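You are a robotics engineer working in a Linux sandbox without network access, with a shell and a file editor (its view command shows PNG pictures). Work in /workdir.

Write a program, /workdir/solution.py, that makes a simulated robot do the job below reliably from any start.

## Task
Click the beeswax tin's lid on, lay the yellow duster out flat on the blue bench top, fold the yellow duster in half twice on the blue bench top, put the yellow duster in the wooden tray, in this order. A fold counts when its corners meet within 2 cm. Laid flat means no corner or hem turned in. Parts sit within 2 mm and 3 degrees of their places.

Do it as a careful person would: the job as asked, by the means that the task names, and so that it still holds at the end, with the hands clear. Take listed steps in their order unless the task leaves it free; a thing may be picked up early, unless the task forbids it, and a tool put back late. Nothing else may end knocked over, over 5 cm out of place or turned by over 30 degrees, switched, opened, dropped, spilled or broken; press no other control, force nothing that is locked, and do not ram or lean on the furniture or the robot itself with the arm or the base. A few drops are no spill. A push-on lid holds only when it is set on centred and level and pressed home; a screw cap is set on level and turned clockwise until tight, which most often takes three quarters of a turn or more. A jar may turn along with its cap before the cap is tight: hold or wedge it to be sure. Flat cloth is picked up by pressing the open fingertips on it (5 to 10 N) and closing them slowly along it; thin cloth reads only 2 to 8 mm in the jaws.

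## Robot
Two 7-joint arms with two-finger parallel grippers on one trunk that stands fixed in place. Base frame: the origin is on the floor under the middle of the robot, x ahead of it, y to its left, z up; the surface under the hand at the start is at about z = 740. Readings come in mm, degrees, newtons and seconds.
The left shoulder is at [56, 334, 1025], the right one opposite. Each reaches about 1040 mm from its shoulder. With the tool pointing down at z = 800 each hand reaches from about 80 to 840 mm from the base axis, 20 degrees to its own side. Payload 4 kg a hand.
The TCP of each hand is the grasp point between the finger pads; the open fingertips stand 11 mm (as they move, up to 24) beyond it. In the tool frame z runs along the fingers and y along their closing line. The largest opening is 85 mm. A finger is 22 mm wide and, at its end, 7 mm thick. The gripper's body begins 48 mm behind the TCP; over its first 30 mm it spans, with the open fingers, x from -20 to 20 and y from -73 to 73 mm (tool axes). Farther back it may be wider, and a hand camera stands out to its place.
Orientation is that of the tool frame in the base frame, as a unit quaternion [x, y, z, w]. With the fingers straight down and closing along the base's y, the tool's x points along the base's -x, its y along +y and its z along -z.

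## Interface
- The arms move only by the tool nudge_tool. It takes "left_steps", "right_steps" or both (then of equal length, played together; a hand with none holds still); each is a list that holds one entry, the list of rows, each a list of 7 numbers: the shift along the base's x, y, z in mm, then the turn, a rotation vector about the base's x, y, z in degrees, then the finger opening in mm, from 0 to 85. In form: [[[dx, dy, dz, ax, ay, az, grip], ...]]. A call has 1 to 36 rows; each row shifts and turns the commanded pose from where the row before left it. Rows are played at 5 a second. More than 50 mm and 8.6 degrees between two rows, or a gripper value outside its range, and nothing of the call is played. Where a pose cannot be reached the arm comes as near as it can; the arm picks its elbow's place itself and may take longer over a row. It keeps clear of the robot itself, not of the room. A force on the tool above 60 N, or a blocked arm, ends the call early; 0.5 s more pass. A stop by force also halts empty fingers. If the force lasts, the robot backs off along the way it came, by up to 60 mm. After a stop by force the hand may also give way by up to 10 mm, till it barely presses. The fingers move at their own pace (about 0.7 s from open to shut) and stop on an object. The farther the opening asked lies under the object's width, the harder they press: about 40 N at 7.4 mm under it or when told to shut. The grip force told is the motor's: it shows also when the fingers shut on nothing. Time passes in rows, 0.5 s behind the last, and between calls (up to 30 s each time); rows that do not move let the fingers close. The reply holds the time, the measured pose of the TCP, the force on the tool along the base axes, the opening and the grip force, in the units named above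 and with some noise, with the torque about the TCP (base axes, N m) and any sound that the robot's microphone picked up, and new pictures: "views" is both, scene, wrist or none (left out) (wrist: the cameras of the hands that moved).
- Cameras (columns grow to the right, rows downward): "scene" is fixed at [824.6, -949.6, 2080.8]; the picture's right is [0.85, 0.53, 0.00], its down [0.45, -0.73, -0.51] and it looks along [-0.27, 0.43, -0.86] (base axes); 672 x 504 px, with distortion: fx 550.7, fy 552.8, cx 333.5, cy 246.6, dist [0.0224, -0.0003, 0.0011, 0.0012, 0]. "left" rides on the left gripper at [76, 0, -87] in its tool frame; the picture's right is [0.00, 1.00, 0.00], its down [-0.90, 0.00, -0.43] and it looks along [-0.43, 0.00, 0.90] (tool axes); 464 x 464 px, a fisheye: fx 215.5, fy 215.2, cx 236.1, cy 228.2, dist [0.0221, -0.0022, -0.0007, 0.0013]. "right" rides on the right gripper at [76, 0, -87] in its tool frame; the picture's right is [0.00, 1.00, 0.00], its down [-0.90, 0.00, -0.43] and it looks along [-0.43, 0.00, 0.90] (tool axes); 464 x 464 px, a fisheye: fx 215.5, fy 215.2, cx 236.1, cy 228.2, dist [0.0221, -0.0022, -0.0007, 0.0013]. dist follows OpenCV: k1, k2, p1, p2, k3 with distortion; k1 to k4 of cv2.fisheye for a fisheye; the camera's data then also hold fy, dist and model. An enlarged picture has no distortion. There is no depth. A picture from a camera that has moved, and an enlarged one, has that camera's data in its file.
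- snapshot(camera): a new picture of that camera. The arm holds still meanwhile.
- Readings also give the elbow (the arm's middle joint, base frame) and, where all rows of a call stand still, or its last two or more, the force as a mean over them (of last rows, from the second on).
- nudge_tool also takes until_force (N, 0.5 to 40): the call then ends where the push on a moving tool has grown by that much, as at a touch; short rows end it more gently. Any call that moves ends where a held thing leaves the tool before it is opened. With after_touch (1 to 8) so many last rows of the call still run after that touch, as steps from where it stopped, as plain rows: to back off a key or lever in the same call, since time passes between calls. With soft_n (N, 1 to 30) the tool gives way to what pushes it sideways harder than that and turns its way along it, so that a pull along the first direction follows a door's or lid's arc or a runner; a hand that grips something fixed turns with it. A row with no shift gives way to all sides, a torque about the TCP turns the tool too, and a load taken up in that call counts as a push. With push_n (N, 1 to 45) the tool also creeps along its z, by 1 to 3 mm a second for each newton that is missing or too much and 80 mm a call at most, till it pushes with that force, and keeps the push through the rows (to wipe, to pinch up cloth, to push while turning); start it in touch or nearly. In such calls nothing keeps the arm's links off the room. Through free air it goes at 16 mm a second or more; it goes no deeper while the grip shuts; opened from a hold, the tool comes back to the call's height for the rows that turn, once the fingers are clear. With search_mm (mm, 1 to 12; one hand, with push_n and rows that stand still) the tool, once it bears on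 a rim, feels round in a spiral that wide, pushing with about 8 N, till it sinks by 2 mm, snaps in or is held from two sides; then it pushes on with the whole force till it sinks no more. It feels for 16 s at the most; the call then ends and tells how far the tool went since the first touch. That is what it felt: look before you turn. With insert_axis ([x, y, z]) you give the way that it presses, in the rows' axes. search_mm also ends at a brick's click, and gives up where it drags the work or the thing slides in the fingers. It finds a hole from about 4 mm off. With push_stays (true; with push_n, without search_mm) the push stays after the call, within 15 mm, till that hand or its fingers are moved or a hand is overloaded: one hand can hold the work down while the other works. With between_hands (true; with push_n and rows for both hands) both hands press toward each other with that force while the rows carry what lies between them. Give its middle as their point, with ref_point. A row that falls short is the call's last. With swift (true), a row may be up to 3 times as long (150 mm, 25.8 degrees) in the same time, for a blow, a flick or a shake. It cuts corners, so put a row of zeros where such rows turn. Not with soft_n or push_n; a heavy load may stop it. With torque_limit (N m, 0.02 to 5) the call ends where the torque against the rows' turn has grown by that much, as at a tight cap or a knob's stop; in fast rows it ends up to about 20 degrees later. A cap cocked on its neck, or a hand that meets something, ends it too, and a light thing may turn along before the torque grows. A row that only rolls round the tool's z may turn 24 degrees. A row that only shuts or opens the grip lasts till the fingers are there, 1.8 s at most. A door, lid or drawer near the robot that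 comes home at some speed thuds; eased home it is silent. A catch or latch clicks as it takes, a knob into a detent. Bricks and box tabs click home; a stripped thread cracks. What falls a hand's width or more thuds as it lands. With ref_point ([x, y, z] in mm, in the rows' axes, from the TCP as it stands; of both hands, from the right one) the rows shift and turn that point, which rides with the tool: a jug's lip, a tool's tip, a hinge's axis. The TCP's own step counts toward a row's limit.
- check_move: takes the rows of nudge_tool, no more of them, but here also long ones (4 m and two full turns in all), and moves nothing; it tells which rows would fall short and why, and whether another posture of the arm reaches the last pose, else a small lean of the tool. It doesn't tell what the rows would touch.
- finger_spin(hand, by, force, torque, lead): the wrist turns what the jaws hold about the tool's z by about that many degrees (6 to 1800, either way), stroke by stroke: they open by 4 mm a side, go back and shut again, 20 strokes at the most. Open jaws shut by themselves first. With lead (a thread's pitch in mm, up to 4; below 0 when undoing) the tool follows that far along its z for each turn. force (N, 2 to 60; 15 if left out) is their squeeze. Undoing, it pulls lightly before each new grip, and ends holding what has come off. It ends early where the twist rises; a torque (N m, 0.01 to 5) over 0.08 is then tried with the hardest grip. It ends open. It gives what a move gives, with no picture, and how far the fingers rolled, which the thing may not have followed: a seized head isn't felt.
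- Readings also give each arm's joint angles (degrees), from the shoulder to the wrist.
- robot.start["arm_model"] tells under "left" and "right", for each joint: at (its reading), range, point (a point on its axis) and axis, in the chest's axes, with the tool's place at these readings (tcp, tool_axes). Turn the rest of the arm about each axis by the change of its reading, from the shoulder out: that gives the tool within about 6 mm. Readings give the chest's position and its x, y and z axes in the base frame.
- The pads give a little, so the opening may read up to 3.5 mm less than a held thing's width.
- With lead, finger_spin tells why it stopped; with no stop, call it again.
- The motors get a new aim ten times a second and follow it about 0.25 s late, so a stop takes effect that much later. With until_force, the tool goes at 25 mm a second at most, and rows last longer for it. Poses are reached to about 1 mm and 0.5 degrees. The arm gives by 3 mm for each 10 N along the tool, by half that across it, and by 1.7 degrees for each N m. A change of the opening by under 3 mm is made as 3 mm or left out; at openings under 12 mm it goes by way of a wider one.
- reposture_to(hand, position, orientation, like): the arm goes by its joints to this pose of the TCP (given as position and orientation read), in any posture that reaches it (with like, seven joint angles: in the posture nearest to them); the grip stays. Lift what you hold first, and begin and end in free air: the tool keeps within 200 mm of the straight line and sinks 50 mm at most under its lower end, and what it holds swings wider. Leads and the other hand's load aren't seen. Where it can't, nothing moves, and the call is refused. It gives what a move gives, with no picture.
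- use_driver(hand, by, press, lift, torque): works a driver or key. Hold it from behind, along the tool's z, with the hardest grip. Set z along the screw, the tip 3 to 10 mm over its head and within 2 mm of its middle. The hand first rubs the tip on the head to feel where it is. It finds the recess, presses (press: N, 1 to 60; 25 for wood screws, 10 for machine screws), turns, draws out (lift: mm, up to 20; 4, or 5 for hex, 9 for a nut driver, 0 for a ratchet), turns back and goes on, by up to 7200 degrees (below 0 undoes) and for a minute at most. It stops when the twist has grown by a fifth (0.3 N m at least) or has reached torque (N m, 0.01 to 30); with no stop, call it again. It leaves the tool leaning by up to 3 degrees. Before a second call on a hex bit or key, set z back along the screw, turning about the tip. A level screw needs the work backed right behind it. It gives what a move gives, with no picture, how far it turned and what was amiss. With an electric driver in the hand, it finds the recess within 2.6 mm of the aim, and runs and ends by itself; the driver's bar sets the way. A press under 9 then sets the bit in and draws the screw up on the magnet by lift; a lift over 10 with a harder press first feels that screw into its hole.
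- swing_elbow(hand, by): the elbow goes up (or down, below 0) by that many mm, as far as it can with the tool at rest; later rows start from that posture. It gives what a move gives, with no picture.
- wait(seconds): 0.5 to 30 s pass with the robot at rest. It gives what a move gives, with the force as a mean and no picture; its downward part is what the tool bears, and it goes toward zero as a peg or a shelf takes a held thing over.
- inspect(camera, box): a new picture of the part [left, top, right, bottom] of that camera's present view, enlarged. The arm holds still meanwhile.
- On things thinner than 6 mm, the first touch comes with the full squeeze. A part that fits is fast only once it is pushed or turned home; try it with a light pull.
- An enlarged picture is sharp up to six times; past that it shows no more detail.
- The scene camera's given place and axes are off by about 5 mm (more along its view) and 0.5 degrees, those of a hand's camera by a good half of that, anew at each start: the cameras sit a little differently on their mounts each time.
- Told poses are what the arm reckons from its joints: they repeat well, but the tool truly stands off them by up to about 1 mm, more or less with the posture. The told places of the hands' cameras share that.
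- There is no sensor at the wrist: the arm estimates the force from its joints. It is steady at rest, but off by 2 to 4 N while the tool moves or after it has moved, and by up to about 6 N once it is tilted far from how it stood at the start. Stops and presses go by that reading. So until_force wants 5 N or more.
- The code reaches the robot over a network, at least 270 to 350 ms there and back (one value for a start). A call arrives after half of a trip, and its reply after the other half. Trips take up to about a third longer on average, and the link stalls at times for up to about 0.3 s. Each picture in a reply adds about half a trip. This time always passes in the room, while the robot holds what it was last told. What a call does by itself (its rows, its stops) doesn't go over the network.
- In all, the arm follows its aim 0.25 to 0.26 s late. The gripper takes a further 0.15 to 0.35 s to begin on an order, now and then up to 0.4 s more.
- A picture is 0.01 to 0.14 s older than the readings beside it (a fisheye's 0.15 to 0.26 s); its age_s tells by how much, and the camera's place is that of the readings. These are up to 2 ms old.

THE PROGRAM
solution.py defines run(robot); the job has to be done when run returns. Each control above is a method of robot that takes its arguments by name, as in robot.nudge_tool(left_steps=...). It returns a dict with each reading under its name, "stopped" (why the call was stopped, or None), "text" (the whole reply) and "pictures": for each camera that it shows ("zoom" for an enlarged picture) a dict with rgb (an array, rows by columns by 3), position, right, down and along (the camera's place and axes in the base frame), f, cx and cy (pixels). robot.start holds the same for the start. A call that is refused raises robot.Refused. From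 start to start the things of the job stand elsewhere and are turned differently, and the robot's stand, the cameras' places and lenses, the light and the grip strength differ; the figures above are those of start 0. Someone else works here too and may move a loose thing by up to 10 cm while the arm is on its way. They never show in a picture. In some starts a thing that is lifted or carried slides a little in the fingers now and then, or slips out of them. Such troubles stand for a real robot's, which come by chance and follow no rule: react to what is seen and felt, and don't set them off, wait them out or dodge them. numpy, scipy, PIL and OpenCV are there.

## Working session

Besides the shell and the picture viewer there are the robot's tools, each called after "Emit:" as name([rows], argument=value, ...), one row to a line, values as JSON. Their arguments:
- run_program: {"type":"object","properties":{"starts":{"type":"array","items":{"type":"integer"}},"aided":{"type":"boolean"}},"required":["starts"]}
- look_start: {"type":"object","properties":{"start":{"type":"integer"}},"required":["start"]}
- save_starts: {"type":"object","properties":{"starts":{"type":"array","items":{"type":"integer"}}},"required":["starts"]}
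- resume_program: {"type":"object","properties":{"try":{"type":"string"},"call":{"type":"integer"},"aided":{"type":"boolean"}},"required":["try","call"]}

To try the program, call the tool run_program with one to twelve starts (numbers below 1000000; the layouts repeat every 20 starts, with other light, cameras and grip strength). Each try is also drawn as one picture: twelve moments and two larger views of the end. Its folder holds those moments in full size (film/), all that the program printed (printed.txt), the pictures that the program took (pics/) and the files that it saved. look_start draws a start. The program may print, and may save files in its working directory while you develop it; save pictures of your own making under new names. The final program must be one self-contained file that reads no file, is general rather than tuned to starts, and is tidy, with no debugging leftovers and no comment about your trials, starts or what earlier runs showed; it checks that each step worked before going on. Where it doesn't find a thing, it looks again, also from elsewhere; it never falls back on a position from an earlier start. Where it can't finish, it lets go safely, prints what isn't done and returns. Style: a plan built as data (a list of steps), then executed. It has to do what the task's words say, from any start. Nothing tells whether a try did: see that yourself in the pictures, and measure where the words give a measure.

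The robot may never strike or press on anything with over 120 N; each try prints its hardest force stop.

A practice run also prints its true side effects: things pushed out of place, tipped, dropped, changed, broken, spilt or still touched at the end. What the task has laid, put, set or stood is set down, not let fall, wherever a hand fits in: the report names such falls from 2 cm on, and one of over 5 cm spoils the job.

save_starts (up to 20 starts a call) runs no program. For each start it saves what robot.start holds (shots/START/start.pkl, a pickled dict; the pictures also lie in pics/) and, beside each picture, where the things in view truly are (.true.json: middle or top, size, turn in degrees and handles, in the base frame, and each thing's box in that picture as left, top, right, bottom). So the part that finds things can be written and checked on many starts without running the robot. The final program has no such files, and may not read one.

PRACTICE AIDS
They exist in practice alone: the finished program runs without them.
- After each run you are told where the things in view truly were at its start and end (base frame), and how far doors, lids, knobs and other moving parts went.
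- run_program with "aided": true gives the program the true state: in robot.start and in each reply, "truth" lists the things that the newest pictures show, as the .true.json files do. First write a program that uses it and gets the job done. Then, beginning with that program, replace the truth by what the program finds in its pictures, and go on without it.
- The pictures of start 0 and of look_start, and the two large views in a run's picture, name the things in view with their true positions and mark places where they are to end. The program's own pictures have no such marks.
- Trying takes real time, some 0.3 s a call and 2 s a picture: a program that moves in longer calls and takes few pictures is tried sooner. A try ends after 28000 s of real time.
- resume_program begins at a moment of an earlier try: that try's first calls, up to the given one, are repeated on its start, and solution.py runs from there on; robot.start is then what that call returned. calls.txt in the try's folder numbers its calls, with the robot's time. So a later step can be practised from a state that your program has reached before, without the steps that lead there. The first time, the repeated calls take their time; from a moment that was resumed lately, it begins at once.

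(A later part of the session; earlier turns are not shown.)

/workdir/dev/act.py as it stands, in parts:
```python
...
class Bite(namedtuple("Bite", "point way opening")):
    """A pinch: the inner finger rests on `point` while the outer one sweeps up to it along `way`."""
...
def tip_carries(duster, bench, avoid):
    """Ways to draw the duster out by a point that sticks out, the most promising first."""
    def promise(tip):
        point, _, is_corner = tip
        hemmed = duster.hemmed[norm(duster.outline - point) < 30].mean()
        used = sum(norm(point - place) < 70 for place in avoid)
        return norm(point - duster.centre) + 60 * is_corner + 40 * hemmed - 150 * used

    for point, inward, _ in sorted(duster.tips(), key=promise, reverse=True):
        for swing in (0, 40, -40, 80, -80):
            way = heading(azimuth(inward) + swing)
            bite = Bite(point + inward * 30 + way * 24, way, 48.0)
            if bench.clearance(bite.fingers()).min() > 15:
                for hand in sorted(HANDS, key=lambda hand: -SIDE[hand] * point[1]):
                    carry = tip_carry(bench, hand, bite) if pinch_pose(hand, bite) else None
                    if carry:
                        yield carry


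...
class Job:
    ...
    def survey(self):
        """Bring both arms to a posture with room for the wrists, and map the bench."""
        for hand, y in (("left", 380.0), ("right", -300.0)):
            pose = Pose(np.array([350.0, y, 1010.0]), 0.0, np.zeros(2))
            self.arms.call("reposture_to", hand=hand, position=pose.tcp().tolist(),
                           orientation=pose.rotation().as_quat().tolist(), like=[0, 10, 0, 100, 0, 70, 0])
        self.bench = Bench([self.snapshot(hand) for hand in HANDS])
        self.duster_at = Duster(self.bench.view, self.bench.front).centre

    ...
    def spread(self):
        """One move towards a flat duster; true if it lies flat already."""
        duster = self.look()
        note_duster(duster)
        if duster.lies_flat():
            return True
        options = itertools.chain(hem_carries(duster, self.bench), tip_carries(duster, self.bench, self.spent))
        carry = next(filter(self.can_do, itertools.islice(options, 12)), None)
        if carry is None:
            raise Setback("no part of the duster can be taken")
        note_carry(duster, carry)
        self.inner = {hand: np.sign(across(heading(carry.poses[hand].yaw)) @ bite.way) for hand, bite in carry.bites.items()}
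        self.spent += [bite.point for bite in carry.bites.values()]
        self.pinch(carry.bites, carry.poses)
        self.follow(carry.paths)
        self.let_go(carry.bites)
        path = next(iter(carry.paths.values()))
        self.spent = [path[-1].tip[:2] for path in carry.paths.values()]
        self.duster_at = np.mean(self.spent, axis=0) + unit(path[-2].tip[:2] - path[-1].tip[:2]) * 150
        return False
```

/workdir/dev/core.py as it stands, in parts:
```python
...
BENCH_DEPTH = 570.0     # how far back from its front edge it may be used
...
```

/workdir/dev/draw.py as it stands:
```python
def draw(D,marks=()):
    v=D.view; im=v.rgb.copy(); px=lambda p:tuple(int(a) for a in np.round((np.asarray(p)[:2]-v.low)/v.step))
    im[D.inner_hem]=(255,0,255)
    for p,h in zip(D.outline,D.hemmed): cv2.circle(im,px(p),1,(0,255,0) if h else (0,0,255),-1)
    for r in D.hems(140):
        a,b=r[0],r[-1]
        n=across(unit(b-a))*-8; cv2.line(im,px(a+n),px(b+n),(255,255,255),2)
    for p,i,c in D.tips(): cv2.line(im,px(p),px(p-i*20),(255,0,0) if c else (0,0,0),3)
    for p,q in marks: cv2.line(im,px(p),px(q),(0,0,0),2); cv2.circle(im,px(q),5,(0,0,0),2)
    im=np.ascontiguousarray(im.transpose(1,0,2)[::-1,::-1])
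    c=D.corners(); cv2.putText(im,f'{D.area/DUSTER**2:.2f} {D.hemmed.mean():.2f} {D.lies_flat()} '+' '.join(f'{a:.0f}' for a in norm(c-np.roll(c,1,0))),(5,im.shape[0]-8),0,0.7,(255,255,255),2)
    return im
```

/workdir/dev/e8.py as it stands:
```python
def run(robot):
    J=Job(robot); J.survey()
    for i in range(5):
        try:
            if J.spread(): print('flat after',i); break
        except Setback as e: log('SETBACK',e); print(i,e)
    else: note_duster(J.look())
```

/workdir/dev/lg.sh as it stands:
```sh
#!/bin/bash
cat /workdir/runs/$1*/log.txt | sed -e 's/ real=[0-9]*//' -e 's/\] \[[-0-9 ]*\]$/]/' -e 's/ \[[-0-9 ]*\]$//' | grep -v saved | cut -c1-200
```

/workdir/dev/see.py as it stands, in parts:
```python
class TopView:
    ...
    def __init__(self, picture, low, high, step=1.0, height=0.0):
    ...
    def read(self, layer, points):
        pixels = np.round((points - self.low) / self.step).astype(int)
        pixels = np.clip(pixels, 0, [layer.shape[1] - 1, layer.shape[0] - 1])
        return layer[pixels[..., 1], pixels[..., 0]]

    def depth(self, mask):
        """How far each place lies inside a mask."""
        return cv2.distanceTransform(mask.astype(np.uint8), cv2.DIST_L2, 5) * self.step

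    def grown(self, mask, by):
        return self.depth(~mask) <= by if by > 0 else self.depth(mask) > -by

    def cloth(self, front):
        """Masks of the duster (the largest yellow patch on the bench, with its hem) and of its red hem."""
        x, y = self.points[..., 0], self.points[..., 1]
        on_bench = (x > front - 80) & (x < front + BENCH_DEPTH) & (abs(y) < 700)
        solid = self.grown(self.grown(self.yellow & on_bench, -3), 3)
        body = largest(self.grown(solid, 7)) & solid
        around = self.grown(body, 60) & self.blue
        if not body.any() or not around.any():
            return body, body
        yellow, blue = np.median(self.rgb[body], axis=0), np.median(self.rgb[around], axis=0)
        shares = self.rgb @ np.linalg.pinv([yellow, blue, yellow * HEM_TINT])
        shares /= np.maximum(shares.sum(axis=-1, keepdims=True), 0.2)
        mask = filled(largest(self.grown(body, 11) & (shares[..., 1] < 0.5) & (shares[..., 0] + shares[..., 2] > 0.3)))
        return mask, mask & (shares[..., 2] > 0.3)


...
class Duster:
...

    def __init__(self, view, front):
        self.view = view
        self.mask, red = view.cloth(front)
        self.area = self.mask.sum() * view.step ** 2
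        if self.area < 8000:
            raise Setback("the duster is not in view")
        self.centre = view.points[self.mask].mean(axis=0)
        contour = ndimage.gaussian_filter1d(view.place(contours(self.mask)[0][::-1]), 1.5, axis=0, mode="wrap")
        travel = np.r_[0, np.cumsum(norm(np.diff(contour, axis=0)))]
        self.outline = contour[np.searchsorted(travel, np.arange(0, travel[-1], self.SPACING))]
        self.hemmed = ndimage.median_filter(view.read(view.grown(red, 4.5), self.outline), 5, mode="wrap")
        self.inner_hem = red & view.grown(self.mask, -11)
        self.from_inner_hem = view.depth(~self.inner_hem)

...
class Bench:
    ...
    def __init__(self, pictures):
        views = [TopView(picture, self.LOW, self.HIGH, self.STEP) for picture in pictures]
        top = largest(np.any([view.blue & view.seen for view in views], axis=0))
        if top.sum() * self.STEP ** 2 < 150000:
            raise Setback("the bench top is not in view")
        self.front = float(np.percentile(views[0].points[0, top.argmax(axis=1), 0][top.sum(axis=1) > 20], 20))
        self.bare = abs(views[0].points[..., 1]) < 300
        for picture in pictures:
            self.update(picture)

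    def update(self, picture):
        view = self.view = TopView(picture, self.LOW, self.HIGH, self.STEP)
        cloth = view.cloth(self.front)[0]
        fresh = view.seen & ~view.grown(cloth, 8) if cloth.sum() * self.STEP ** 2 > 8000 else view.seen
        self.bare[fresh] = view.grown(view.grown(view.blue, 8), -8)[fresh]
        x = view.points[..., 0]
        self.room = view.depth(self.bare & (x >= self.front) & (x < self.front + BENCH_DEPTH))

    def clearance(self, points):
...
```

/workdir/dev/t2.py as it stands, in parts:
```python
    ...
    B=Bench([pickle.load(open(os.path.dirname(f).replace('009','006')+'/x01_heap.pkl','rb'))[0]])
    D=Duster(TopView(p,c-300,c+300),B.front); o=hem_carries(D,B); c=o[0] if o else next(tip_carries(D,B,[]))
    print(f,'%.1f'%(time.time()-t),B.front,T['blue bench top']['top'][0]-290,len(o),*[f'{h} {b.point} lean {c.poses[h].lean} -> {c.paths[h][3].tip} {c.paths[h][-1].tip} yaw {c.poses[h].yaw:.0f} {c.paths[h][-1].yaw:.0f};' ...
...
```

View /workdir/dev/s.png

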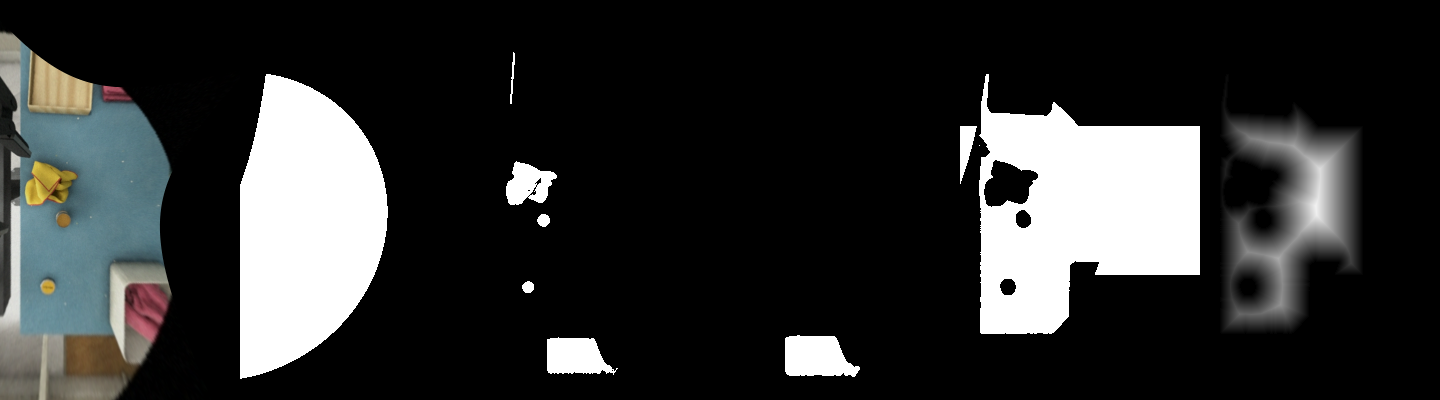

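```bash
cd /workdir/dev; python3 - <<'E'
s=open('see.py').read()
s=s.replace('''    def cloth(self, front):''','''    def cloth(self, bench):''')
s=s.replace('''        x, y = self.points[..., 0], self.points[..., 1]
        on_bench = (x > front - 80) & (x < front + BENCH_DEPTH) & (abs(y) < 700)
        solid = self.grown(self.grown(self.yellow & on_bench, -3), 3)
''','''        solid = self.grown(self.grown(self.yellow & bench.covers(self.points, 25), -3), 3)
''')
s=s.replace("def __init__(self, view, front):","def __init__(self, view, bench):").replace("view.cloth(front)","view.cloth(bench)").replace("view.cloth(self.front)","view.cloth(self)")
s=s.replace('''        self.front = float(np.percentile(views[0].points[0, top.argmax(axis=1), 0][top.sum(axis=1) > 20], 20))
        self.bare = abs(views[0].points[..., 1]) < 300
''','''        x, y = views[0].points[..., 0], views[0].points[..., 1]
        self.front = float(np.percentile(x[0, top.argmax(axis=1)][top.sum(axis=1) > 20], 20))
        self.ends = np.percentile(y[top & (x < self.front + 300)], [0.2, 99.8])
        self.bare = abs(y) < 300
''')
s=s.replace('''        x = view.points[..., 0]
        self.room = view.depth(self.bare & (x >= self.front) & (x < self.front + BENCH_DEPTH))
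''','''        self.room = view.depth(self.bare & self.covers(view.points))

    def covers(self, points, overhang=0.0):
        x, y = points[..., 0], points[..., 1]
        return (x > self.front - overhang) & (x < self.front + BENCH_DEPTH) & (y > self.ends[0]) & (y < self.ends[1])
''')
open('see.py','w').write(s)
s=open('act.py').read()
s=s.replace(", self.bench.front)",", self.bench)")
open('act.py','w').write(s)
s=open('t2.py').read().replace("c+300),B.front)","c+300),B)"); open('t2.py','w').write(s)
E
./mk.sh core.py see.py act.py draw.py dbg.py e8.py; rm s.png; python3 t2.py
```

```text
../runs/006_start0/x01_heap.pkl 0.9 230.0 238.0 0 right [403.  -93.7] lean [-0. -0.] -> [ 580. -320. 1220.] [580. 180. 745.] yaw -99 -0;
../runs/006_start0/x03_tri.pkl 0.3 230.0 238.0 1 left [624.6 -13.4] lean [ 0. -0.] -> [ 340.    91.6 1115. ] [730.   91.6 745. ] yaw -75 -93; right [ 689.3 -210.2] lean [ 0. -0.] -> [ 340.  -111.6 1115. ] [ 730.  -111.6  745. ] yaw -46 -65;
../runs/006_start0/x05_flat.pkl 0.4 230.0 238.0 3 left [291.5 -74.7] lean [ 0. -0.] -> [ 340.   125.7 1115. ] [730.  125.7 745. ] yaw -45 -97; right [ 508.3 -244.6] lean [ 0. -0.] -> [ 340.  -145.7 1115. ] [ 730.  -145.7  745. ] yaw -47 -99;
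../runs/006_start3/x01_heap.pkl 0.8 278.0 288.0 0 left [347.3   9.6] lean [-0. -0.] -> [ 470. -310. 1220.] [470. 190. 745.] yaw -100 -154;
../runs/006_start3/x03_tri.pkl 0.4 278.0 288.0 2 left [547.8  -7.1] lean [ 0. -0.] -> [ 790.    98.5 1115. ] [400.   98.5 745. ] yaw -49 -94; right [ 675.9 -135. ] lean [ 0. -0.] -> [ 790.   -78.5 1115. ] [400.  -78.5 745. ] yaw -50 -95;
../runs/006_start3/x05_flat.pkl 0.7 278.0 288.0 0 right [ 559.7 -239.1] lean [ 0. -0.] -> [ 470. -310. 1220.] [470. 190. 745.] yaw -26 -83;
../runs/006_start7/x01_heap.pkl 0.8 334.0 338.0 0 left [404.1 -18.6] lean [0. 0.] -> [ 500. -310. 1220.] [500. 190. 745.] yaw 9 0;
../runs/006_start7/x03_tri.pkl 0.9 334.0 338.0 0 left [721.7  54.9] lean [ 3.  -2.6] -> [ 500. -310. 1220.] [500. 190. 745.] yaw -41 0;
../runs/006_start7/x05_flat.pkl 0.5 334.0 338.0 4 left [714.1 -28.6] lean [ 6.4 -7.6] -> [ 300.    95.9 1115. ] [690.   95.9 745. ] yaw -50 -45; right [ 696.5 -243.7] lean [0. 0.] -> [ 300.  -115.9 1115. ] [ 690.  -115.9  745. ] yaw 37 42;
../runs/009_start7/x003_flat.pkl 0.3 334.0 338.0 2 left [449.9 124.4] lean [ 0. -0.] -> [ 810.  139. 1115.] [420. 139. 745.] yaw -40 -104; right [686.3  11.4] lean [-0.  0.] -> [ 810. -119. 1115.] [ 420. -119.  745.] yaw 143 79;
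```

View /workdir/dev/s.png

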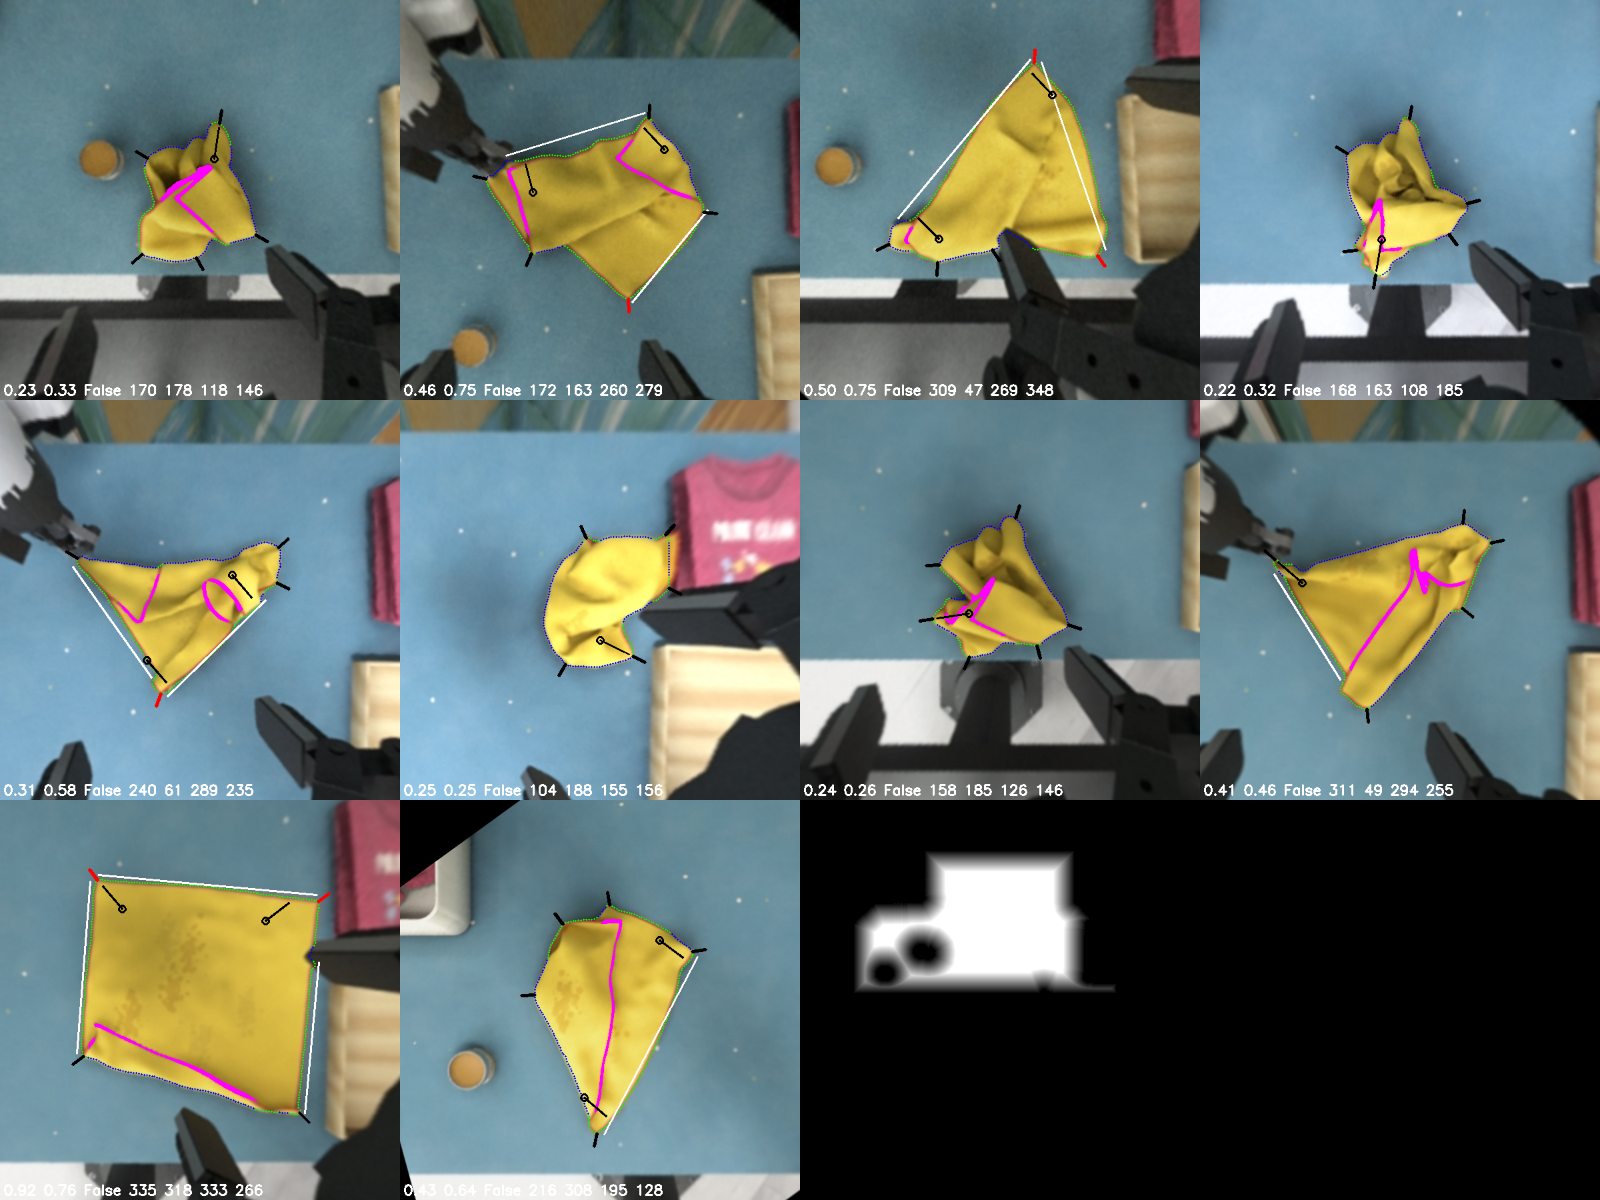

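```bash
cd /workdir/dev; python3 - <<'E'
s=open('act.py').read()
s=s.replace("        point, _, is_corner = tip\n","        point, inward, is_corner = tip\n        layered = duster.view.read(duster.from_inner_hem, point + inward * 25) < 25\n")
s=s.replace("+ 40 * hemmed - 150 * used","+ 30 * hemmed - 60 * layered - 150 * used")
s=s.replace("Bite(point + inward * 30 + way * 24, way, 48.0)","Bite(point + inward * 26 + way * 22, way, 44.0)")
open('act.py','w').write(s)
E
sed -i 's/range(5)/range(4)/' e8.py; ./mk.sh core.py see.py act.py draw.py dbg.py e8.py
```

```text
(no output)
```

Emit:
run_program(starts=[0,1,2,3,4,5,6,7], aided=true)

```text
start 0: the program ran to its end; ended at 125 s after 55 calls; force stops 0; side effects: none; picture: runs/012_start0/film.png
truly, at the start (base frame, mm): beeswax tin middle [400.0, 65.0, 754.0], turned -149.0 degrees; beeswax lid middle [342.0, 334.0, 745.0], turned -174.0 degrees; yellow duster middle [342.0, -72.0, 762.0], its own corners [[388.0, -55.0, 741.0], [457.0, -100.0, 750.0], [348.0, -43.0, 794.0], [301.0, -14.0, 741.0]], 21% lying open; blue bench top top [528.0, -60.0, 740.0], turned -90.0 degrees; duster tray top [391.0, -471.0, 745.0], turned -87.0 degrees; pink t-shirt middle [698.0, 376.0, 776.0], its own corners (two of the hem, then the upper outer ends) [[628.0, 373.0, 746.0], [689.0, 374.0, 746.0], [728.0, 279.0, 745.0], [641.0, 456.0, 749.0]], the middle of its top edge [783.0, 377.0, 747.0], 19% lying open; wash basket middle [693.0, 370.0, 777.0], turned -90.0 degrees
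truly, at the end (base frame, mm): beeswax tin middle [400.0, 65.0, 754.0], turned -149.0 degrees; beeswax lid middle [342.0, 334.0, 745.0], turned -174.0 degrees; yellow duster middle [523.0, -137.0, 745.0], its own corners [[390.0, -291.0, 741.0], [371.0, 19.0, 744.0], [673.0, 38.0, 744.0], [640.0, -264.0, 741.0]], 85% lying open; blue bench top top [528.0, -60.0, 740.0], turned -90.0 degrees; duster tray top [391.0, -471.0, 745.0], turned -87.0 degrees; pink t-shirt middle [698.0, 376.0, 776.0], its own corners (two of the hem, then the upper outer ends) [[628.0, 373.0, 746.0], [689.0, 374.0, 746.0], [728.0, 279.0, 745.0], [641.0, 456.0, 749.0]], the middle of its top edge [783.0, 377.0, 747.0], 19% lying open; wash basket middle [693.0, 370.0, 777.0], turned -90.0 degrees
solution.py:239: RuntimeWarning: overflow encountered in multiply
  return cv2.distanceTransform(mask.astype(np.uint8), cv2.DIST_L2, 5) * self.step

start 1: the program ran to its end; ended at 133 s after 53 calls; force stops 0; side effects: none; picture: runs/012_start1/film.png
truly, at the start (base frame, mm): beeswax tin middle [406.0, 381.0, 754.0], turned -22.0 degrees; beeswax lid middle [425.0, 507.0, 745.0], turned -43.0 degrees; yellow duster middle [431.0, -94.0, 761.0], its own corners [[470.0, -41.0, 741.0], [548.0, -124.0, 747.0], [393.0, -53.0, 784.0], [352.0, -20.0, 741.0]], 22% lying open; blue bench top top [628.0, -10.0, 740.0], turned -90.0 degrees; duster tray top [483.0, -326.0, 745.0], turned -95.0 degrees
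truly, at the end (base frame, mm): beeswax tin middle [406.0, 381.0, 754.0], turned -22.0 degrees; beeswax lid middle [425.0, 507.0, 745.0], turned -43.0 degrees; yellow duster middle [573.0, 52.0, 744.0], its own corners [[744.0, -103.0, 742.0], [411.0, -108.0, 741.0], [418.0, 224.0, 741.0], [710.0, 145.0, 741.0]], 86% lying open; blue bench top top [628.0, -10.0, 740.0], turned -90.0 degrees; duster tray top [483.0, -326.0, 745.0], turned -95.0 degrees; wooden tray middle [483.0, -326.0, 755.0], turned -95.0 degrees
solution.py:239: RuntimeWarning: overflow encountered in multiply
  return cv2.distanceTransform(mask.astype(np.uint8), cv2.DIST_L2, 5) * self.step

start 2: the program ran to its end; ended at 136 s after 56 calls; force stops 0; side effects: none; picture: runs/012_start2/film.png
truly, at the start (base frame, mm): beeswax tin middle [595.0, 121.0, 754.0], turned 83.0 degrees; beeswax lid middle [478.0, 414.0, 745.0], turned -96.0 degrees; yellow duster middle [505.0, -71.0, 763.0], its own corners [[553.0, -32.0, 741.0], [623.0, -86.0, 752.0], [476.0, -38.0, 794.0], [430.0, 15.0, 741.0]], 21% lying open; blue bench top top [678.0, -60.0, 740.0], turned -90.0 degrees; duster tray top [531.0, -470.0, 745.0], turned -96.0 degrees
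truly, at the end (base frame, mm): beeswax tin middle [610.0, 124.0, 754.0], turned 70.0 degrees; beeswax lid middle [478.0, 414.0, 745.0], turned -96.0 degrees; yellow duster middle [547.0, -8.0, 748.0], its own corners [[457.0, -126.0, 741.0], [511.0, -83.0, 758.0], [500.0, 221.0, 746.0], [515.0, -94.0, 762.0]], 30% lying open; blue bench top top [678.0, -60.0, 740.0], turned -90.0 degrees; duster tray top [531.0, -470.0, 745.0], turned -96.0 degrees; wooden tray middle [531.0, -470.0, 755.0], turned -96.0 degrees
1 an arm fell short of its goal
solution.py:239: RuntimeWarning: overflow encountered in multiply
  return cv2.distanceTransform(mask.astype(np.uint8), cv2.DIST_L2, 5) * self.step

start 3: the program ran to its end; ended at 142 s after 55 calls; force stops 0; side effects: none; picture: runs/012_start3/film.png
truly, at the start (base frame, mm): beeswax tin middle [380.0, 350.0, 754.0], turned -36.0 degrees; beeswax lid middle [357.0, 452.0, 745.0], turned -20.0 degrees; yellow duster middle [407.0, -17.0, 760.0], its own corners [[459.0, 17.0, 741.0], [531.0, -26.0, 748.0], [340.0, 8.0, 783.0], [308.0, 40.0, 741.0]], 22% lying open; blue bench top top [578.0, -10.0, 740.0], turned -90.0 degrees; duster tray top [427.0, -437.0, 745.0], turned -91.0 degrees
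truly, at the end (base frame, mm): beeswax tin middle [380.0, 350.0, 754.0], turned -36.0 degrees; beeswax lid middle [357.0, 452.0, 745.0], turned -20.0 degrees; yellow duster middle [591.0, 36.0, 744.0], its own corners [[744.0, -137.0, 741.0], [425.0, -102.0, 753.0], [440.0, 142.0, 741.0], [701.0, 147.0, 741.0]], 81% lying open; blue bench top top [578.0, -10.0, 740.0], turned -90.0 degrees; duster tray top [427.0, -437.0, 745.0], turned -91.0 degrees; pink t-shirt middle [748.0, 425.0, 776.0], its own corners (two of the hem, then the upper outer ends) [[678.0, 423.0, 746.0], [739.0, 424.0, 746.0], [778.0, 329.0, 745.0], [691.0, 506.0, 749.0]], the middle of its top edge [833.0, 427.0, 747.0], 19% lying open
solution.py:239: RuntimeWarning: overflow encountered in multiply
  return cv2.distanceTransform(mask.astype(np.uint8), cv2.DIST_L2, 5) * self.step

start 4: the program ran to its end; ended at 129 s after 56 calls; force stops 0; side effects: none; picture: runs/012_start4/film.png
truly, at the start (base frame, mm): beeswax tin middle [323.0, 221.0, 754.0], turned -9.0 degrees; beeswax lid middle [322.0, 316.0, 745.0], turned -171.0 degrees; yellow duster middle [310.0, -59.0, 762.0], its own corners [[353.0, -1.0, 741.0], [420.0, -91.0, 743.0], [278.0, -15.0, 786.0], [219.0, 17.0, 756.0]], 21% lying open; blue bench top top [528.0, -60.0, 740.0], turned -90.0 degrees; duster tray top [388.0, -473.0, 745.0], turned -96.0 degrees; pink t-shirt middle [698.0, 375.0, 776.0], its own corners (two of the hem, then the upper outer ends) [[628.0, 373.0, 746.0], [689.0, 374.0, 746.0], [728.0, 279.0, 745.0], [641.0, 456.0, 749.0]], the middle of its top edge [783.0, 377.0, 747.0], 19% lying open; wash basket middle [693.0, 370.0, 777.0], turned -90.0 degrees
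truly, at the end (base frame, mm): beeswax tin middle [323.0, 221.0, 754.0], turned -9.0 degrees; beeswax lid middle [322.0, 316.0, 745.0], turned -171.0 degrees; yellow duster middle [511.0, -13.0, 743.0], its own corners [[680.0, 153.0, 741.0], [653.0, -145.0, 741.0], [341.0, -175.0, 741.0], [422.0, 128.0, 747.0]], 90% lying open; blue bench top top [528.0, -60.0, 740.0], turned -90.0 degrees; duster tray top [388.0, -473.0, 745.0], turned -96.0 degrees; pink t-shirt middle [698.0, 375.0, 776.0], its own corners (two of the hem, then the upper outer ends) [[628.0, 373.0, 746.0], [689.0, 374.0, 746.0], [728.0, 279.0, 745.0], [641.0, 456.0, 749.0]], the middle of its top edge [783.0, 377.0, 747.0], 19% lying open; wash basket middle [693.0, 370.0, 777.0], turned -90.0 degrees
solution.py:239: RuntimeWarning: overflow encountered in multiply
  return cv2.distanceTransform(mask.astype(np.uint8), cv2.DIST_L2, 5) * self.step

start 5: the program ran to its end; ended at 137 s after 56 calls; force stops 0; side effects: none; picture: runs/012_start5/film.png
truly, at the start (base frame, mm): beeswax tin middle [448.0, 374.0, 754.0], turned 67.0 degrees; beeswax lid middle [430.0, 583.0, 745.0], turned 178.0 degrees; yellow duster middle [398.0, -13.0, 760.0], its own corners [[438.0, 36.0, 741.0], [511.0, -43.0, 741.0], [371.0, 24.0, 782.0], [320.0, 69.0, 710.0]], 22% lying open; blue bench top top [628.0, 40.0, 740.0], turned -90.0 degrees; duster tray top [489.0, -358.0, 745.0], turned -94.0 degrees; pink t-shirt middle [798.0, 476.0, 776.0], its own corners (two of the hem, then the upper outer ends) [[728.0, 473.0, 746.0], [789.0, 474.0, 746.0], [828.0, 379.0, 745.0], [741.0, 556.0, 749.0]], the middle of its top edge [883.0, 477.0, 747.0], 19% lying open; wash basket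 middle [793.0, 470.0, 777.0], turned -90.0 degrees
truly, at the end (base frame, mm): beeswax tin middle [448.0, 374.0, 754.0], turned 67.0 degrees; beeswax lid middle [430.0, 583.0, 745.0], turned 178.0 degrees; yellow duster middle [561.0, -11.0, 742.0], its own corners [[721.0, -171.0, 741.0], [724.0, 151.0, 743.0], [395.0, 152.0, 745.0], [399.0, -174.0, 744.0]], 97% lying open; blue bench top top [628.0, 40.0, 740.0], turned -90.0 degrees; duster tray top [489.0, -358.0, 745.0], turned -94.0 degrees; wooden tray middle [489.0, -358.0, 755.0], turned -94.0 degrees
1 the pinch did not take the cloth
solution.py:239: RuntimeWarning: overflow encountered in multiply
  return cv2.distanceTransform(mask.astype(np.uint8), cv2.DIST_L2, 5) * self.step

start 6: the program ran to its end; ended at 123 s after 55 calls; force stops 0; side effects: none; picture: runs/012_start6/film.png
truly, at the start (base frame, mm): beeswax tin middle [473.0, 363.0, 754.0], turned -121.0 degrees; beeswax lid middle [441.0, 494.0, 745.0], turned 70.0 degrees; yellow duster middle [495.0, -76.0, 761.0], its own corners [[550.0, -58.0, 741.0], [607.0, -109.0, 741.0], [477.0, -41.0, 789.0], [414.0, 11.0, 741.0]], 23% lying open; blue bench top top [678.0, -10.0, 740.0], turned -90.0 degrees; duster tray top [523.0, -404.0, 745.0], turned -95.0 degrees
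truly, at the end (base frame, mm): beeswax tin middle [473.0, 363.0, 754.0], turned -121.0 degrees; beeswax lid middle [441.0, 494.0, 745.0], turned 70.0 degrees; yellow duster middle [582.0, 1.0, 745.0], its own corners [[412.0, -154.0, 741.0], [420.0, 121.0, 741.0], [690.0, 122.0, 741.0], [749.0, -151.0, 742.0]], 86% lying open; blue bench top top [678.0, -10.0, 740.0], turned -90.0 degrees; duster tray top [523.0, -404.0, 745.0], turned -95.0 degrees
solution.py:239: RuntimeWarning: overflow encountered in multiply
  return cv2.distanceTransform(mask.astype(np.uint8), cv2.DIST_L2, 5) * self.step
1 the pinch did not take the cloth
2 the pinch did not take the cloth

start 7: the program ran to its end; ended at 129 s after 58 calls; force stops 0; side effects: none; picture: runs/012_start7/film.png
truly, at the start (base frame, mm): beeswax tin middle [493.0, 283.0, 754.0], turned -9.0 degrees; beeswax lid middle [410.0, 443.0, 745.0], turned 58.0 degrees; yellow duster middle [425.0, -65.0, 759.0], its own corners [[462.0, -10.0, 741.0], [544.0, -85.0, 741.0], [397.0, -27.0, 789.0], [397.0, 20.0, 741.0]], 22% lying open; blue bench top top [628.0, -10.0, 740.0], turned -90.0 degrees; duster tray top [491.0, -460.0, 745.0], turned -91.0 degrees; pink t-shirt middle [798.0, 425.0, 776.0], its own corners (two of the hem, then the upper outer ends) [[728.0, 423.0, 746.0], [789.0, 424.0, 746.0], [828.0, 329.0, 745.0], [741.0, 506.0, 749.0]], the middle of its top edge [883.0, 427.0, 747.0], 19% lying open; wash basket middle [793.0, 420.0, 777.0], turned -90.0 degrees
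truly, at the end (base frame, mm): beeswax tin middle [493.0, 283.0, 754.0], turned -9.0 degrees; beeswax lid middle [410.0, 443.0, 745.0], turned 58.0 degrees; yellow duster middle [524.0, 26.0, 742.0], its own corners [[682.0, -134.0, 741.0], [419.0, -138.0, 741.0], [351.0, 187.0, 741.0], [656.0, 163.0, 741.0]], 94% lying open; blue bench top top [628.0, -10.0, 740.0], turned -90.0 degrees; duster tray top [491.0, -460.0, 745.0], turned -91.0 degrees; wooden tray middle [491.0, -460.0, 755.0], turned -91.0 degrees
solution.py:239: RuntimeWarning: overflow encountered in multiply
  return cv2.distanceTransform(mask.astype(np.uint8), cv2.DIST_L2, 5) * self.step
3 the pinch did not take the cloth
```

```bash
cd /workdir/dev; ./lg.sh 012_start0 | head -50
```

```text
[survey] t=7.8 #1 l:[349.9, 379.9, 1032.7] F[-0.5, 0.1, 0.8] g85.3/0.0 r:[374.0, -43.6, 1056.5] F[-0.8, -1.5, 0.3] g85.3/0.0
[survey] t=15.9 #2 l:[349.9, 379.9, 1032.6] F[-0.7, -0.1, 0.7] g85.3/0.1 r:[349.5, -299.9, 1033.1] F[-0.2, -0.5, 0.1] g85.3/0.1
[look] t=18.7 #5 l:[400.0, 480.4, 1053.3] F[-0.1, 0.8, 1.3] g85.3/0.0 r:[295.6, -95.8, 1063.8] F[-0.7, -0.5, 0.5] g85.3/0.0
   cloth [[388, -55, 741], [457, -100, 750], [348, -43, 794], [301, -14, 741]] 801.0 0.21
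   SEEN area 0.22 hemmed 0.51 inner 1280 flat False [171.1 174.4 120.5 145.7] [ 291.3 -162.6  456.9 -107.8  403.3    0.1  257.7    5.2]
   check: every row is in reach
   CARRY right bite [ 411.  -102.8] az 179 yaw 89 lean [0. 0.] -> [ 580. -220.  745.] yaw -0;
[pinch] t=23.7 #9 l:[400.1, 479.9, 1053.5] F[2.1, 0.6, 0.9] g85.3/0.0 r:[433.3, -104.3, 765.3] F[-0.8, -1.3, 2.8] g44.0/0.6
[pinch] t=25.6 #10 l:[400.0, 479.8, 1053.6] F[2.1, 0.5, 0.9] g85.3/0.1 r:[433.7, -104.3, 764.5] F[-1.7, -2.7, 7.7] g44.4/1.4
[pinch] t=27.5 #11 l:[400.1, 479.9, 1053.5] F[2.1, 0.6, 0.9] g85.3/0.1 r:[414.1, -101.8, 767.0] F[2.6, -1.2, 7.7] g2.4/39.9
[follow] t=35.6 #12 l:[399.8, 479.8, 1052.6] F[1.7, 0.5, 1.6] g85.3/0.0 r:[577.7, -196.3, 777.6] F[-0.6, -0.2, 1.1] g2.4/39.8
[follow] t=36.7 #13 l:[399.6, 480.0, 1052.6] F[1.5, 0.2, 1.5] g85.3/0.0 r:[577.8, -221.3, 766.6] F[1.8, -0.3, 4.3] g2.4/39.3
[let_go] t=38.1 #14 l:[399.7, 479.8, 1052.6] F[1.5, 0.2, 1.3] g85.3/0.0 r:[577.9, -221.5, 766.5] F[0.8, 0.0, 5.6] g2.4/40.3
[let_go] t=40.0 #15 l:[399.8, 479.8, 1052.6] F[1.5, 0.2, 1.4] g85.3/0.1 r:[577.9, -247.8, 764.2] F[0.1, 0.2, 3.7] g44.0/1.0
[let_go] t=41.5 #16 l:[399.9, 479.7, 1052.6] F[1.6, 0.2, 1.1] g85.3/0.1 r:[577.3, -248.1, 873.9] F[-0.1, 0.4, 0.3] g44.0/0.2
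[look] t=43.3 #17 l:[400.0, 479.7, 1053.8] F[0.9, 0.3, -0.2] g85.3/0.0 r:[525.6, -96.0, 1062.9] F[-0.5, 0.0, -0.2] g84.8/0.0
   cloth [[543, -45, 752], [575, -255, 759], [599, -65, 741], [529, 151, 744]] 788.0 0.38
   SEEN area 0.39 hemmed 0.34 inner 0 flat False [415.2  33.1 376.   63.2] [ 572.8 -262.9  602.8 -248.9  586.6  126.7  527.8  149.9]
   check: every row is in reach
   CARRY left bite [547.8 106.2] az -65 yaw 25 lean [0. 0.] -> [570. 180. 745.] yaw -0;
[pinch] t=49.0 #21 l:[538.6, 126.5, 765.4] F[-0.2, 0.8, 1.6] g44.4/0.0 r:[400.5, -480.6, 1052.7] F[-0.1, -1.5, 0.3] g84.8/0.1
[pinch] t=50.8 #22 l:[538.7, 125.8, 763.2] F[-2.3, 2.1, 9.3] g44.8/1.4 r:[400.3, -480.6, 1052.8] F[-0.2, -1.4, 0.3] g84.8/0.0
[pinch] t=52.7 #23 l:[548.9, 106.1, 765.4] F[-1.5, 1.8, 8.3] g2.4/25.2 r:[400.3, -480.6, 1052.8] F[-0.4, -1.7, 0.6] g84.8/0.0
[follow] t=60.9 #24 l:[567.8, 155.9, 776.4] F[1.3, -2.0, -0.3] g2.4/39.3 r:[400.4, -480.4, 1052.8] F[-0.1, -1.7, 0.9] g84.8/0.1
[follow] t=61.9 #25 l:[569.9, 179.6, 766.5] F[2.1, -1.9, 5.8] g2.4/39.9 r:[400.2, -480.6, 1052.8] F[0.1, -1.7, 0.7] g84.8/0.0
[let_go] t=63.3 #26 l:[569.6, 180.0, 766.8] F[1.8, -1.6, 4.9] g2.4/40.5 r:[400.3, -480.5, 1052.8] F[0.1, -1.6, 0.7] g84.8/0.1
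[let_go] t=65.2 #27 l:[569.3, 206.6, 763.3] F[0.5, -0.9, 2.2] g44.4/0.3 r:[400.4, -480.4, 1052.8] F[-0.1, -1.7, 1.0] g84.8/0.1
[let_go] t=66.7 #28 l:[567.9, 207.1, 872.7] F[-0.2, -0.2, 0.5] g44.0/0.0 r:[400.5, -480.4, 1052.7] F[0.1, -1.8, 0.9] g84.8/0.1
[look] t=68.5 #29 l:[518.6, 60.0, 1063.3] F[-0.5, 0.3, -0.4] g85.3/0.0 r:[400.3, -479.7, 1053.5] F[0.3, -1.6, -0.3] g84.8/0.1
   cloth [[572, 1, 741], [565, -233, 745], [537, -14, 741], [566, 217, 741]] 790.0 0.53
   SEEN area 0.54 hemmed 0.44 inner 0 flat False [442.   30.1 389.   71.8] [ 563.8 -227.5  590.9 -214.4  619.9  173.5  560.9  214.5]
   check: every row is in reach
   CARRY right bite [ 572.4 -182.5] az 83 yaw -7 lean [ 0. -0.] -> [570. 180. 745.] yaw -90;
[pinch] t=74.0 #33 l:[400.4, 480.4, 1052.5] F[-1.2, -0.2, 1.9] g85.3/0.1 r:[569.2, -204.7, 764.6] F[-0.4, 0.4, 1.3] g44.8/0.0
[pinch] t=75.8 #34 l:[400.2, 480.5, 1052.5] F[-1.2, -0.2, 1.9] g85.3/0.0 r:[570.2, -204.4, 763.2] F[-2.6, -0.5, 8.5] g45.2/0.7
[pinch] t=78.2 #35 l:[400.2, 480.5, 1052.5] F[-1.2, -0.1, 1.8] g85.3/0.0 r:[574.1, -182.7, 765.5] F[-2.3, -1.1, 12.2] g2.4/39.5
[follow] t=86.3 #36 l:[400.2, 480.3, 1052.5] F[-0.9, 0.1, 1.9] g85.3/0.1 r:[569.6, 177.8, 767.8] F[-1.0, -2.0, 7.6] g2.4/39.8
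[let_go] t=87.7 #37 l:[400.3, 480.4, 1052.5] F[-0.9, 0.0, 2.0] g85.3/0.0 r:[569.3, 177.6, 768.2] F[-0.3, -0.7, 4.6] g2.4/40.2
[let_go] t=89.6 #38 l:[400.3, 480.4, 1052.4] F[-1.0, 0.1, 2.0] g85.3/0.1 r:[541.8, 176.9, 765.1] F[0.2, -0.4, 2.4] g44.4/0.3
[let_go] t=91.2 #39 l:[400.3, 480.4, 1052.4] F[-0.9, 0.0, 2.0] g85.3/0.1 r:[541.4, 175.9, 874.3] F[-0.6, -1.3, 1.7] g44.4/0.0
[look] t=95.5 #40 l:[518.3, 60.9, 1063.3] F[-0.4, -0.5, 1.3] g85.3/0.0 r:[401.0, -478.9, 1052.7] F[-0.3, -0.9, 1.4] g44.4/0.1
   cloth [[497, -93, 741], [529, 198, 741], [550, 0, 760], [652, -111, 741]] 791.0 0.39
   SEEN area 0.41 hemmed 0.59 inner 0 flat False [293.3 170.2 325.5  62.8] [ 501.2  -91.2  670.  -113.5  594.   203.   531.3  200.6]
   check: every row is in reach
   CARRY left bite [551.3 162. ] az -101 yaw -11 lean [ 0. -0.] -> [400.  -33.2 745. ] yaw -9; right bite [545.2 -55.6] az 35 yaw -55 lean [ 0. -0.] -> [ 400.  -246.8  745. ] yaw -54;
[pinch] t=101.3 #44 l:[555.6, 182.3, 765.1] F[-1.2, 0.4, 2.2] g44.0/0.1 r:[526.6, -69.7, 766.2] F[0.5, -0.6, 0.1] g44.4/0.1
[pinch] t=103.2 #45 l:[556.0, 182.5, 763.7] F[-2.0, 0.4, 8.0] g44.0/1.2 r:[527.5, -68.8, 763.4] F[-1.4, -2.2, 8.8] g44.8/1.5
[pinch] t=105.5 #46 l:[553.1, 161.4, 765.7] F[-0.7, -1.6, 8.9] g2.8/5.2 r:[546.4, -56.0, 765.8] F[-2.0, -0.3, 7.6] g2.8/4.0
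[pinch] t=107.5 #47 l:[553.0, 161.4, 766.2] F[-1.2, -1.9, 1.4] g3.6/0.3 r:[546.3, -55.8, 766.3] F[-1.5, -0.3, 0.7] g3.2/0.8
[pinch] t=108.9 #48 l:[553.0, 161.4, 765.9] F[-1.2, -1.5, 3.0] g2.4/39.6 r:[546.3, -55.8, 766.0] F[-1.5, -0.4, 2.2] g2.0/39.9
```

```bash
cd /workdir/dev
python3 multi.py 012 10 0.4 'x*look.png'; for s in 0 1 2 3 4 5 6 7; do echo == $s; ./lg.sh 012_start$s | grep -E 'SETBACK|>|check:' | grep -v -E 'CARRY|every row' | cut -c1-250; done
```

```text
40
== 0
== 1
   check: left hand would fall short: row 4, 5, 6 (row 4: the arm would meet the other arm; short by 45.0 mm and 0.0 degrees; another posture of the arm reaches the last pose)
   check: left hand would fall short: row 2 (row 2: the arm would meet the other arm; short by 36.0 mm and 4.0 degrees; another posture of the arm reaches the last pose)
== 2
     > left hand out of reach, approached as far as the arm can: row 2 (row 2: joint 4 at its end (1 is at the shoulder); short by 13.0 mm and 0.0 degrees)
SETBACK an arm fell short of its goal
   check: left hand would fall short: row 2, 5 (row 2: the arm would meet the other arm; short by 10.0 mm and 1.0 degrees; another posture of the arm reaches the last pose)
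   check: left hand would fall short: row 2, 4, 5 (row 2: the arm would meet the other arm; short by 18.0 mm and 1.0 degrees; another posture of the arm reaches the last pose)
== 3
== 4
   check: left hand would fall short: row 2 (row 2: the arm would meet the other arm; short by 52.0 mm and 7.0 degrees; another posture of the arm reaches the last pose)
   check: left hand would fall short: row 2, 3 (row 2: the arm would meet the other arm; short by 44.0 mm and 2.0 degrees; another posture of the arm reaches the last pose)
   check: left hand would fall short: row 1 (row 1: the arm would meet the other arm; short by 28.0 mm and 2.0 degrees; another posture of the arm reaches the last pose)
== 5
SETBACK the pinch did not take the cloth
== 6
SETBACK the pinch did not take the cloth
SETBACK the pinch did not take the cloth
== 7
SETBACK the pinch did not take the cloth
```

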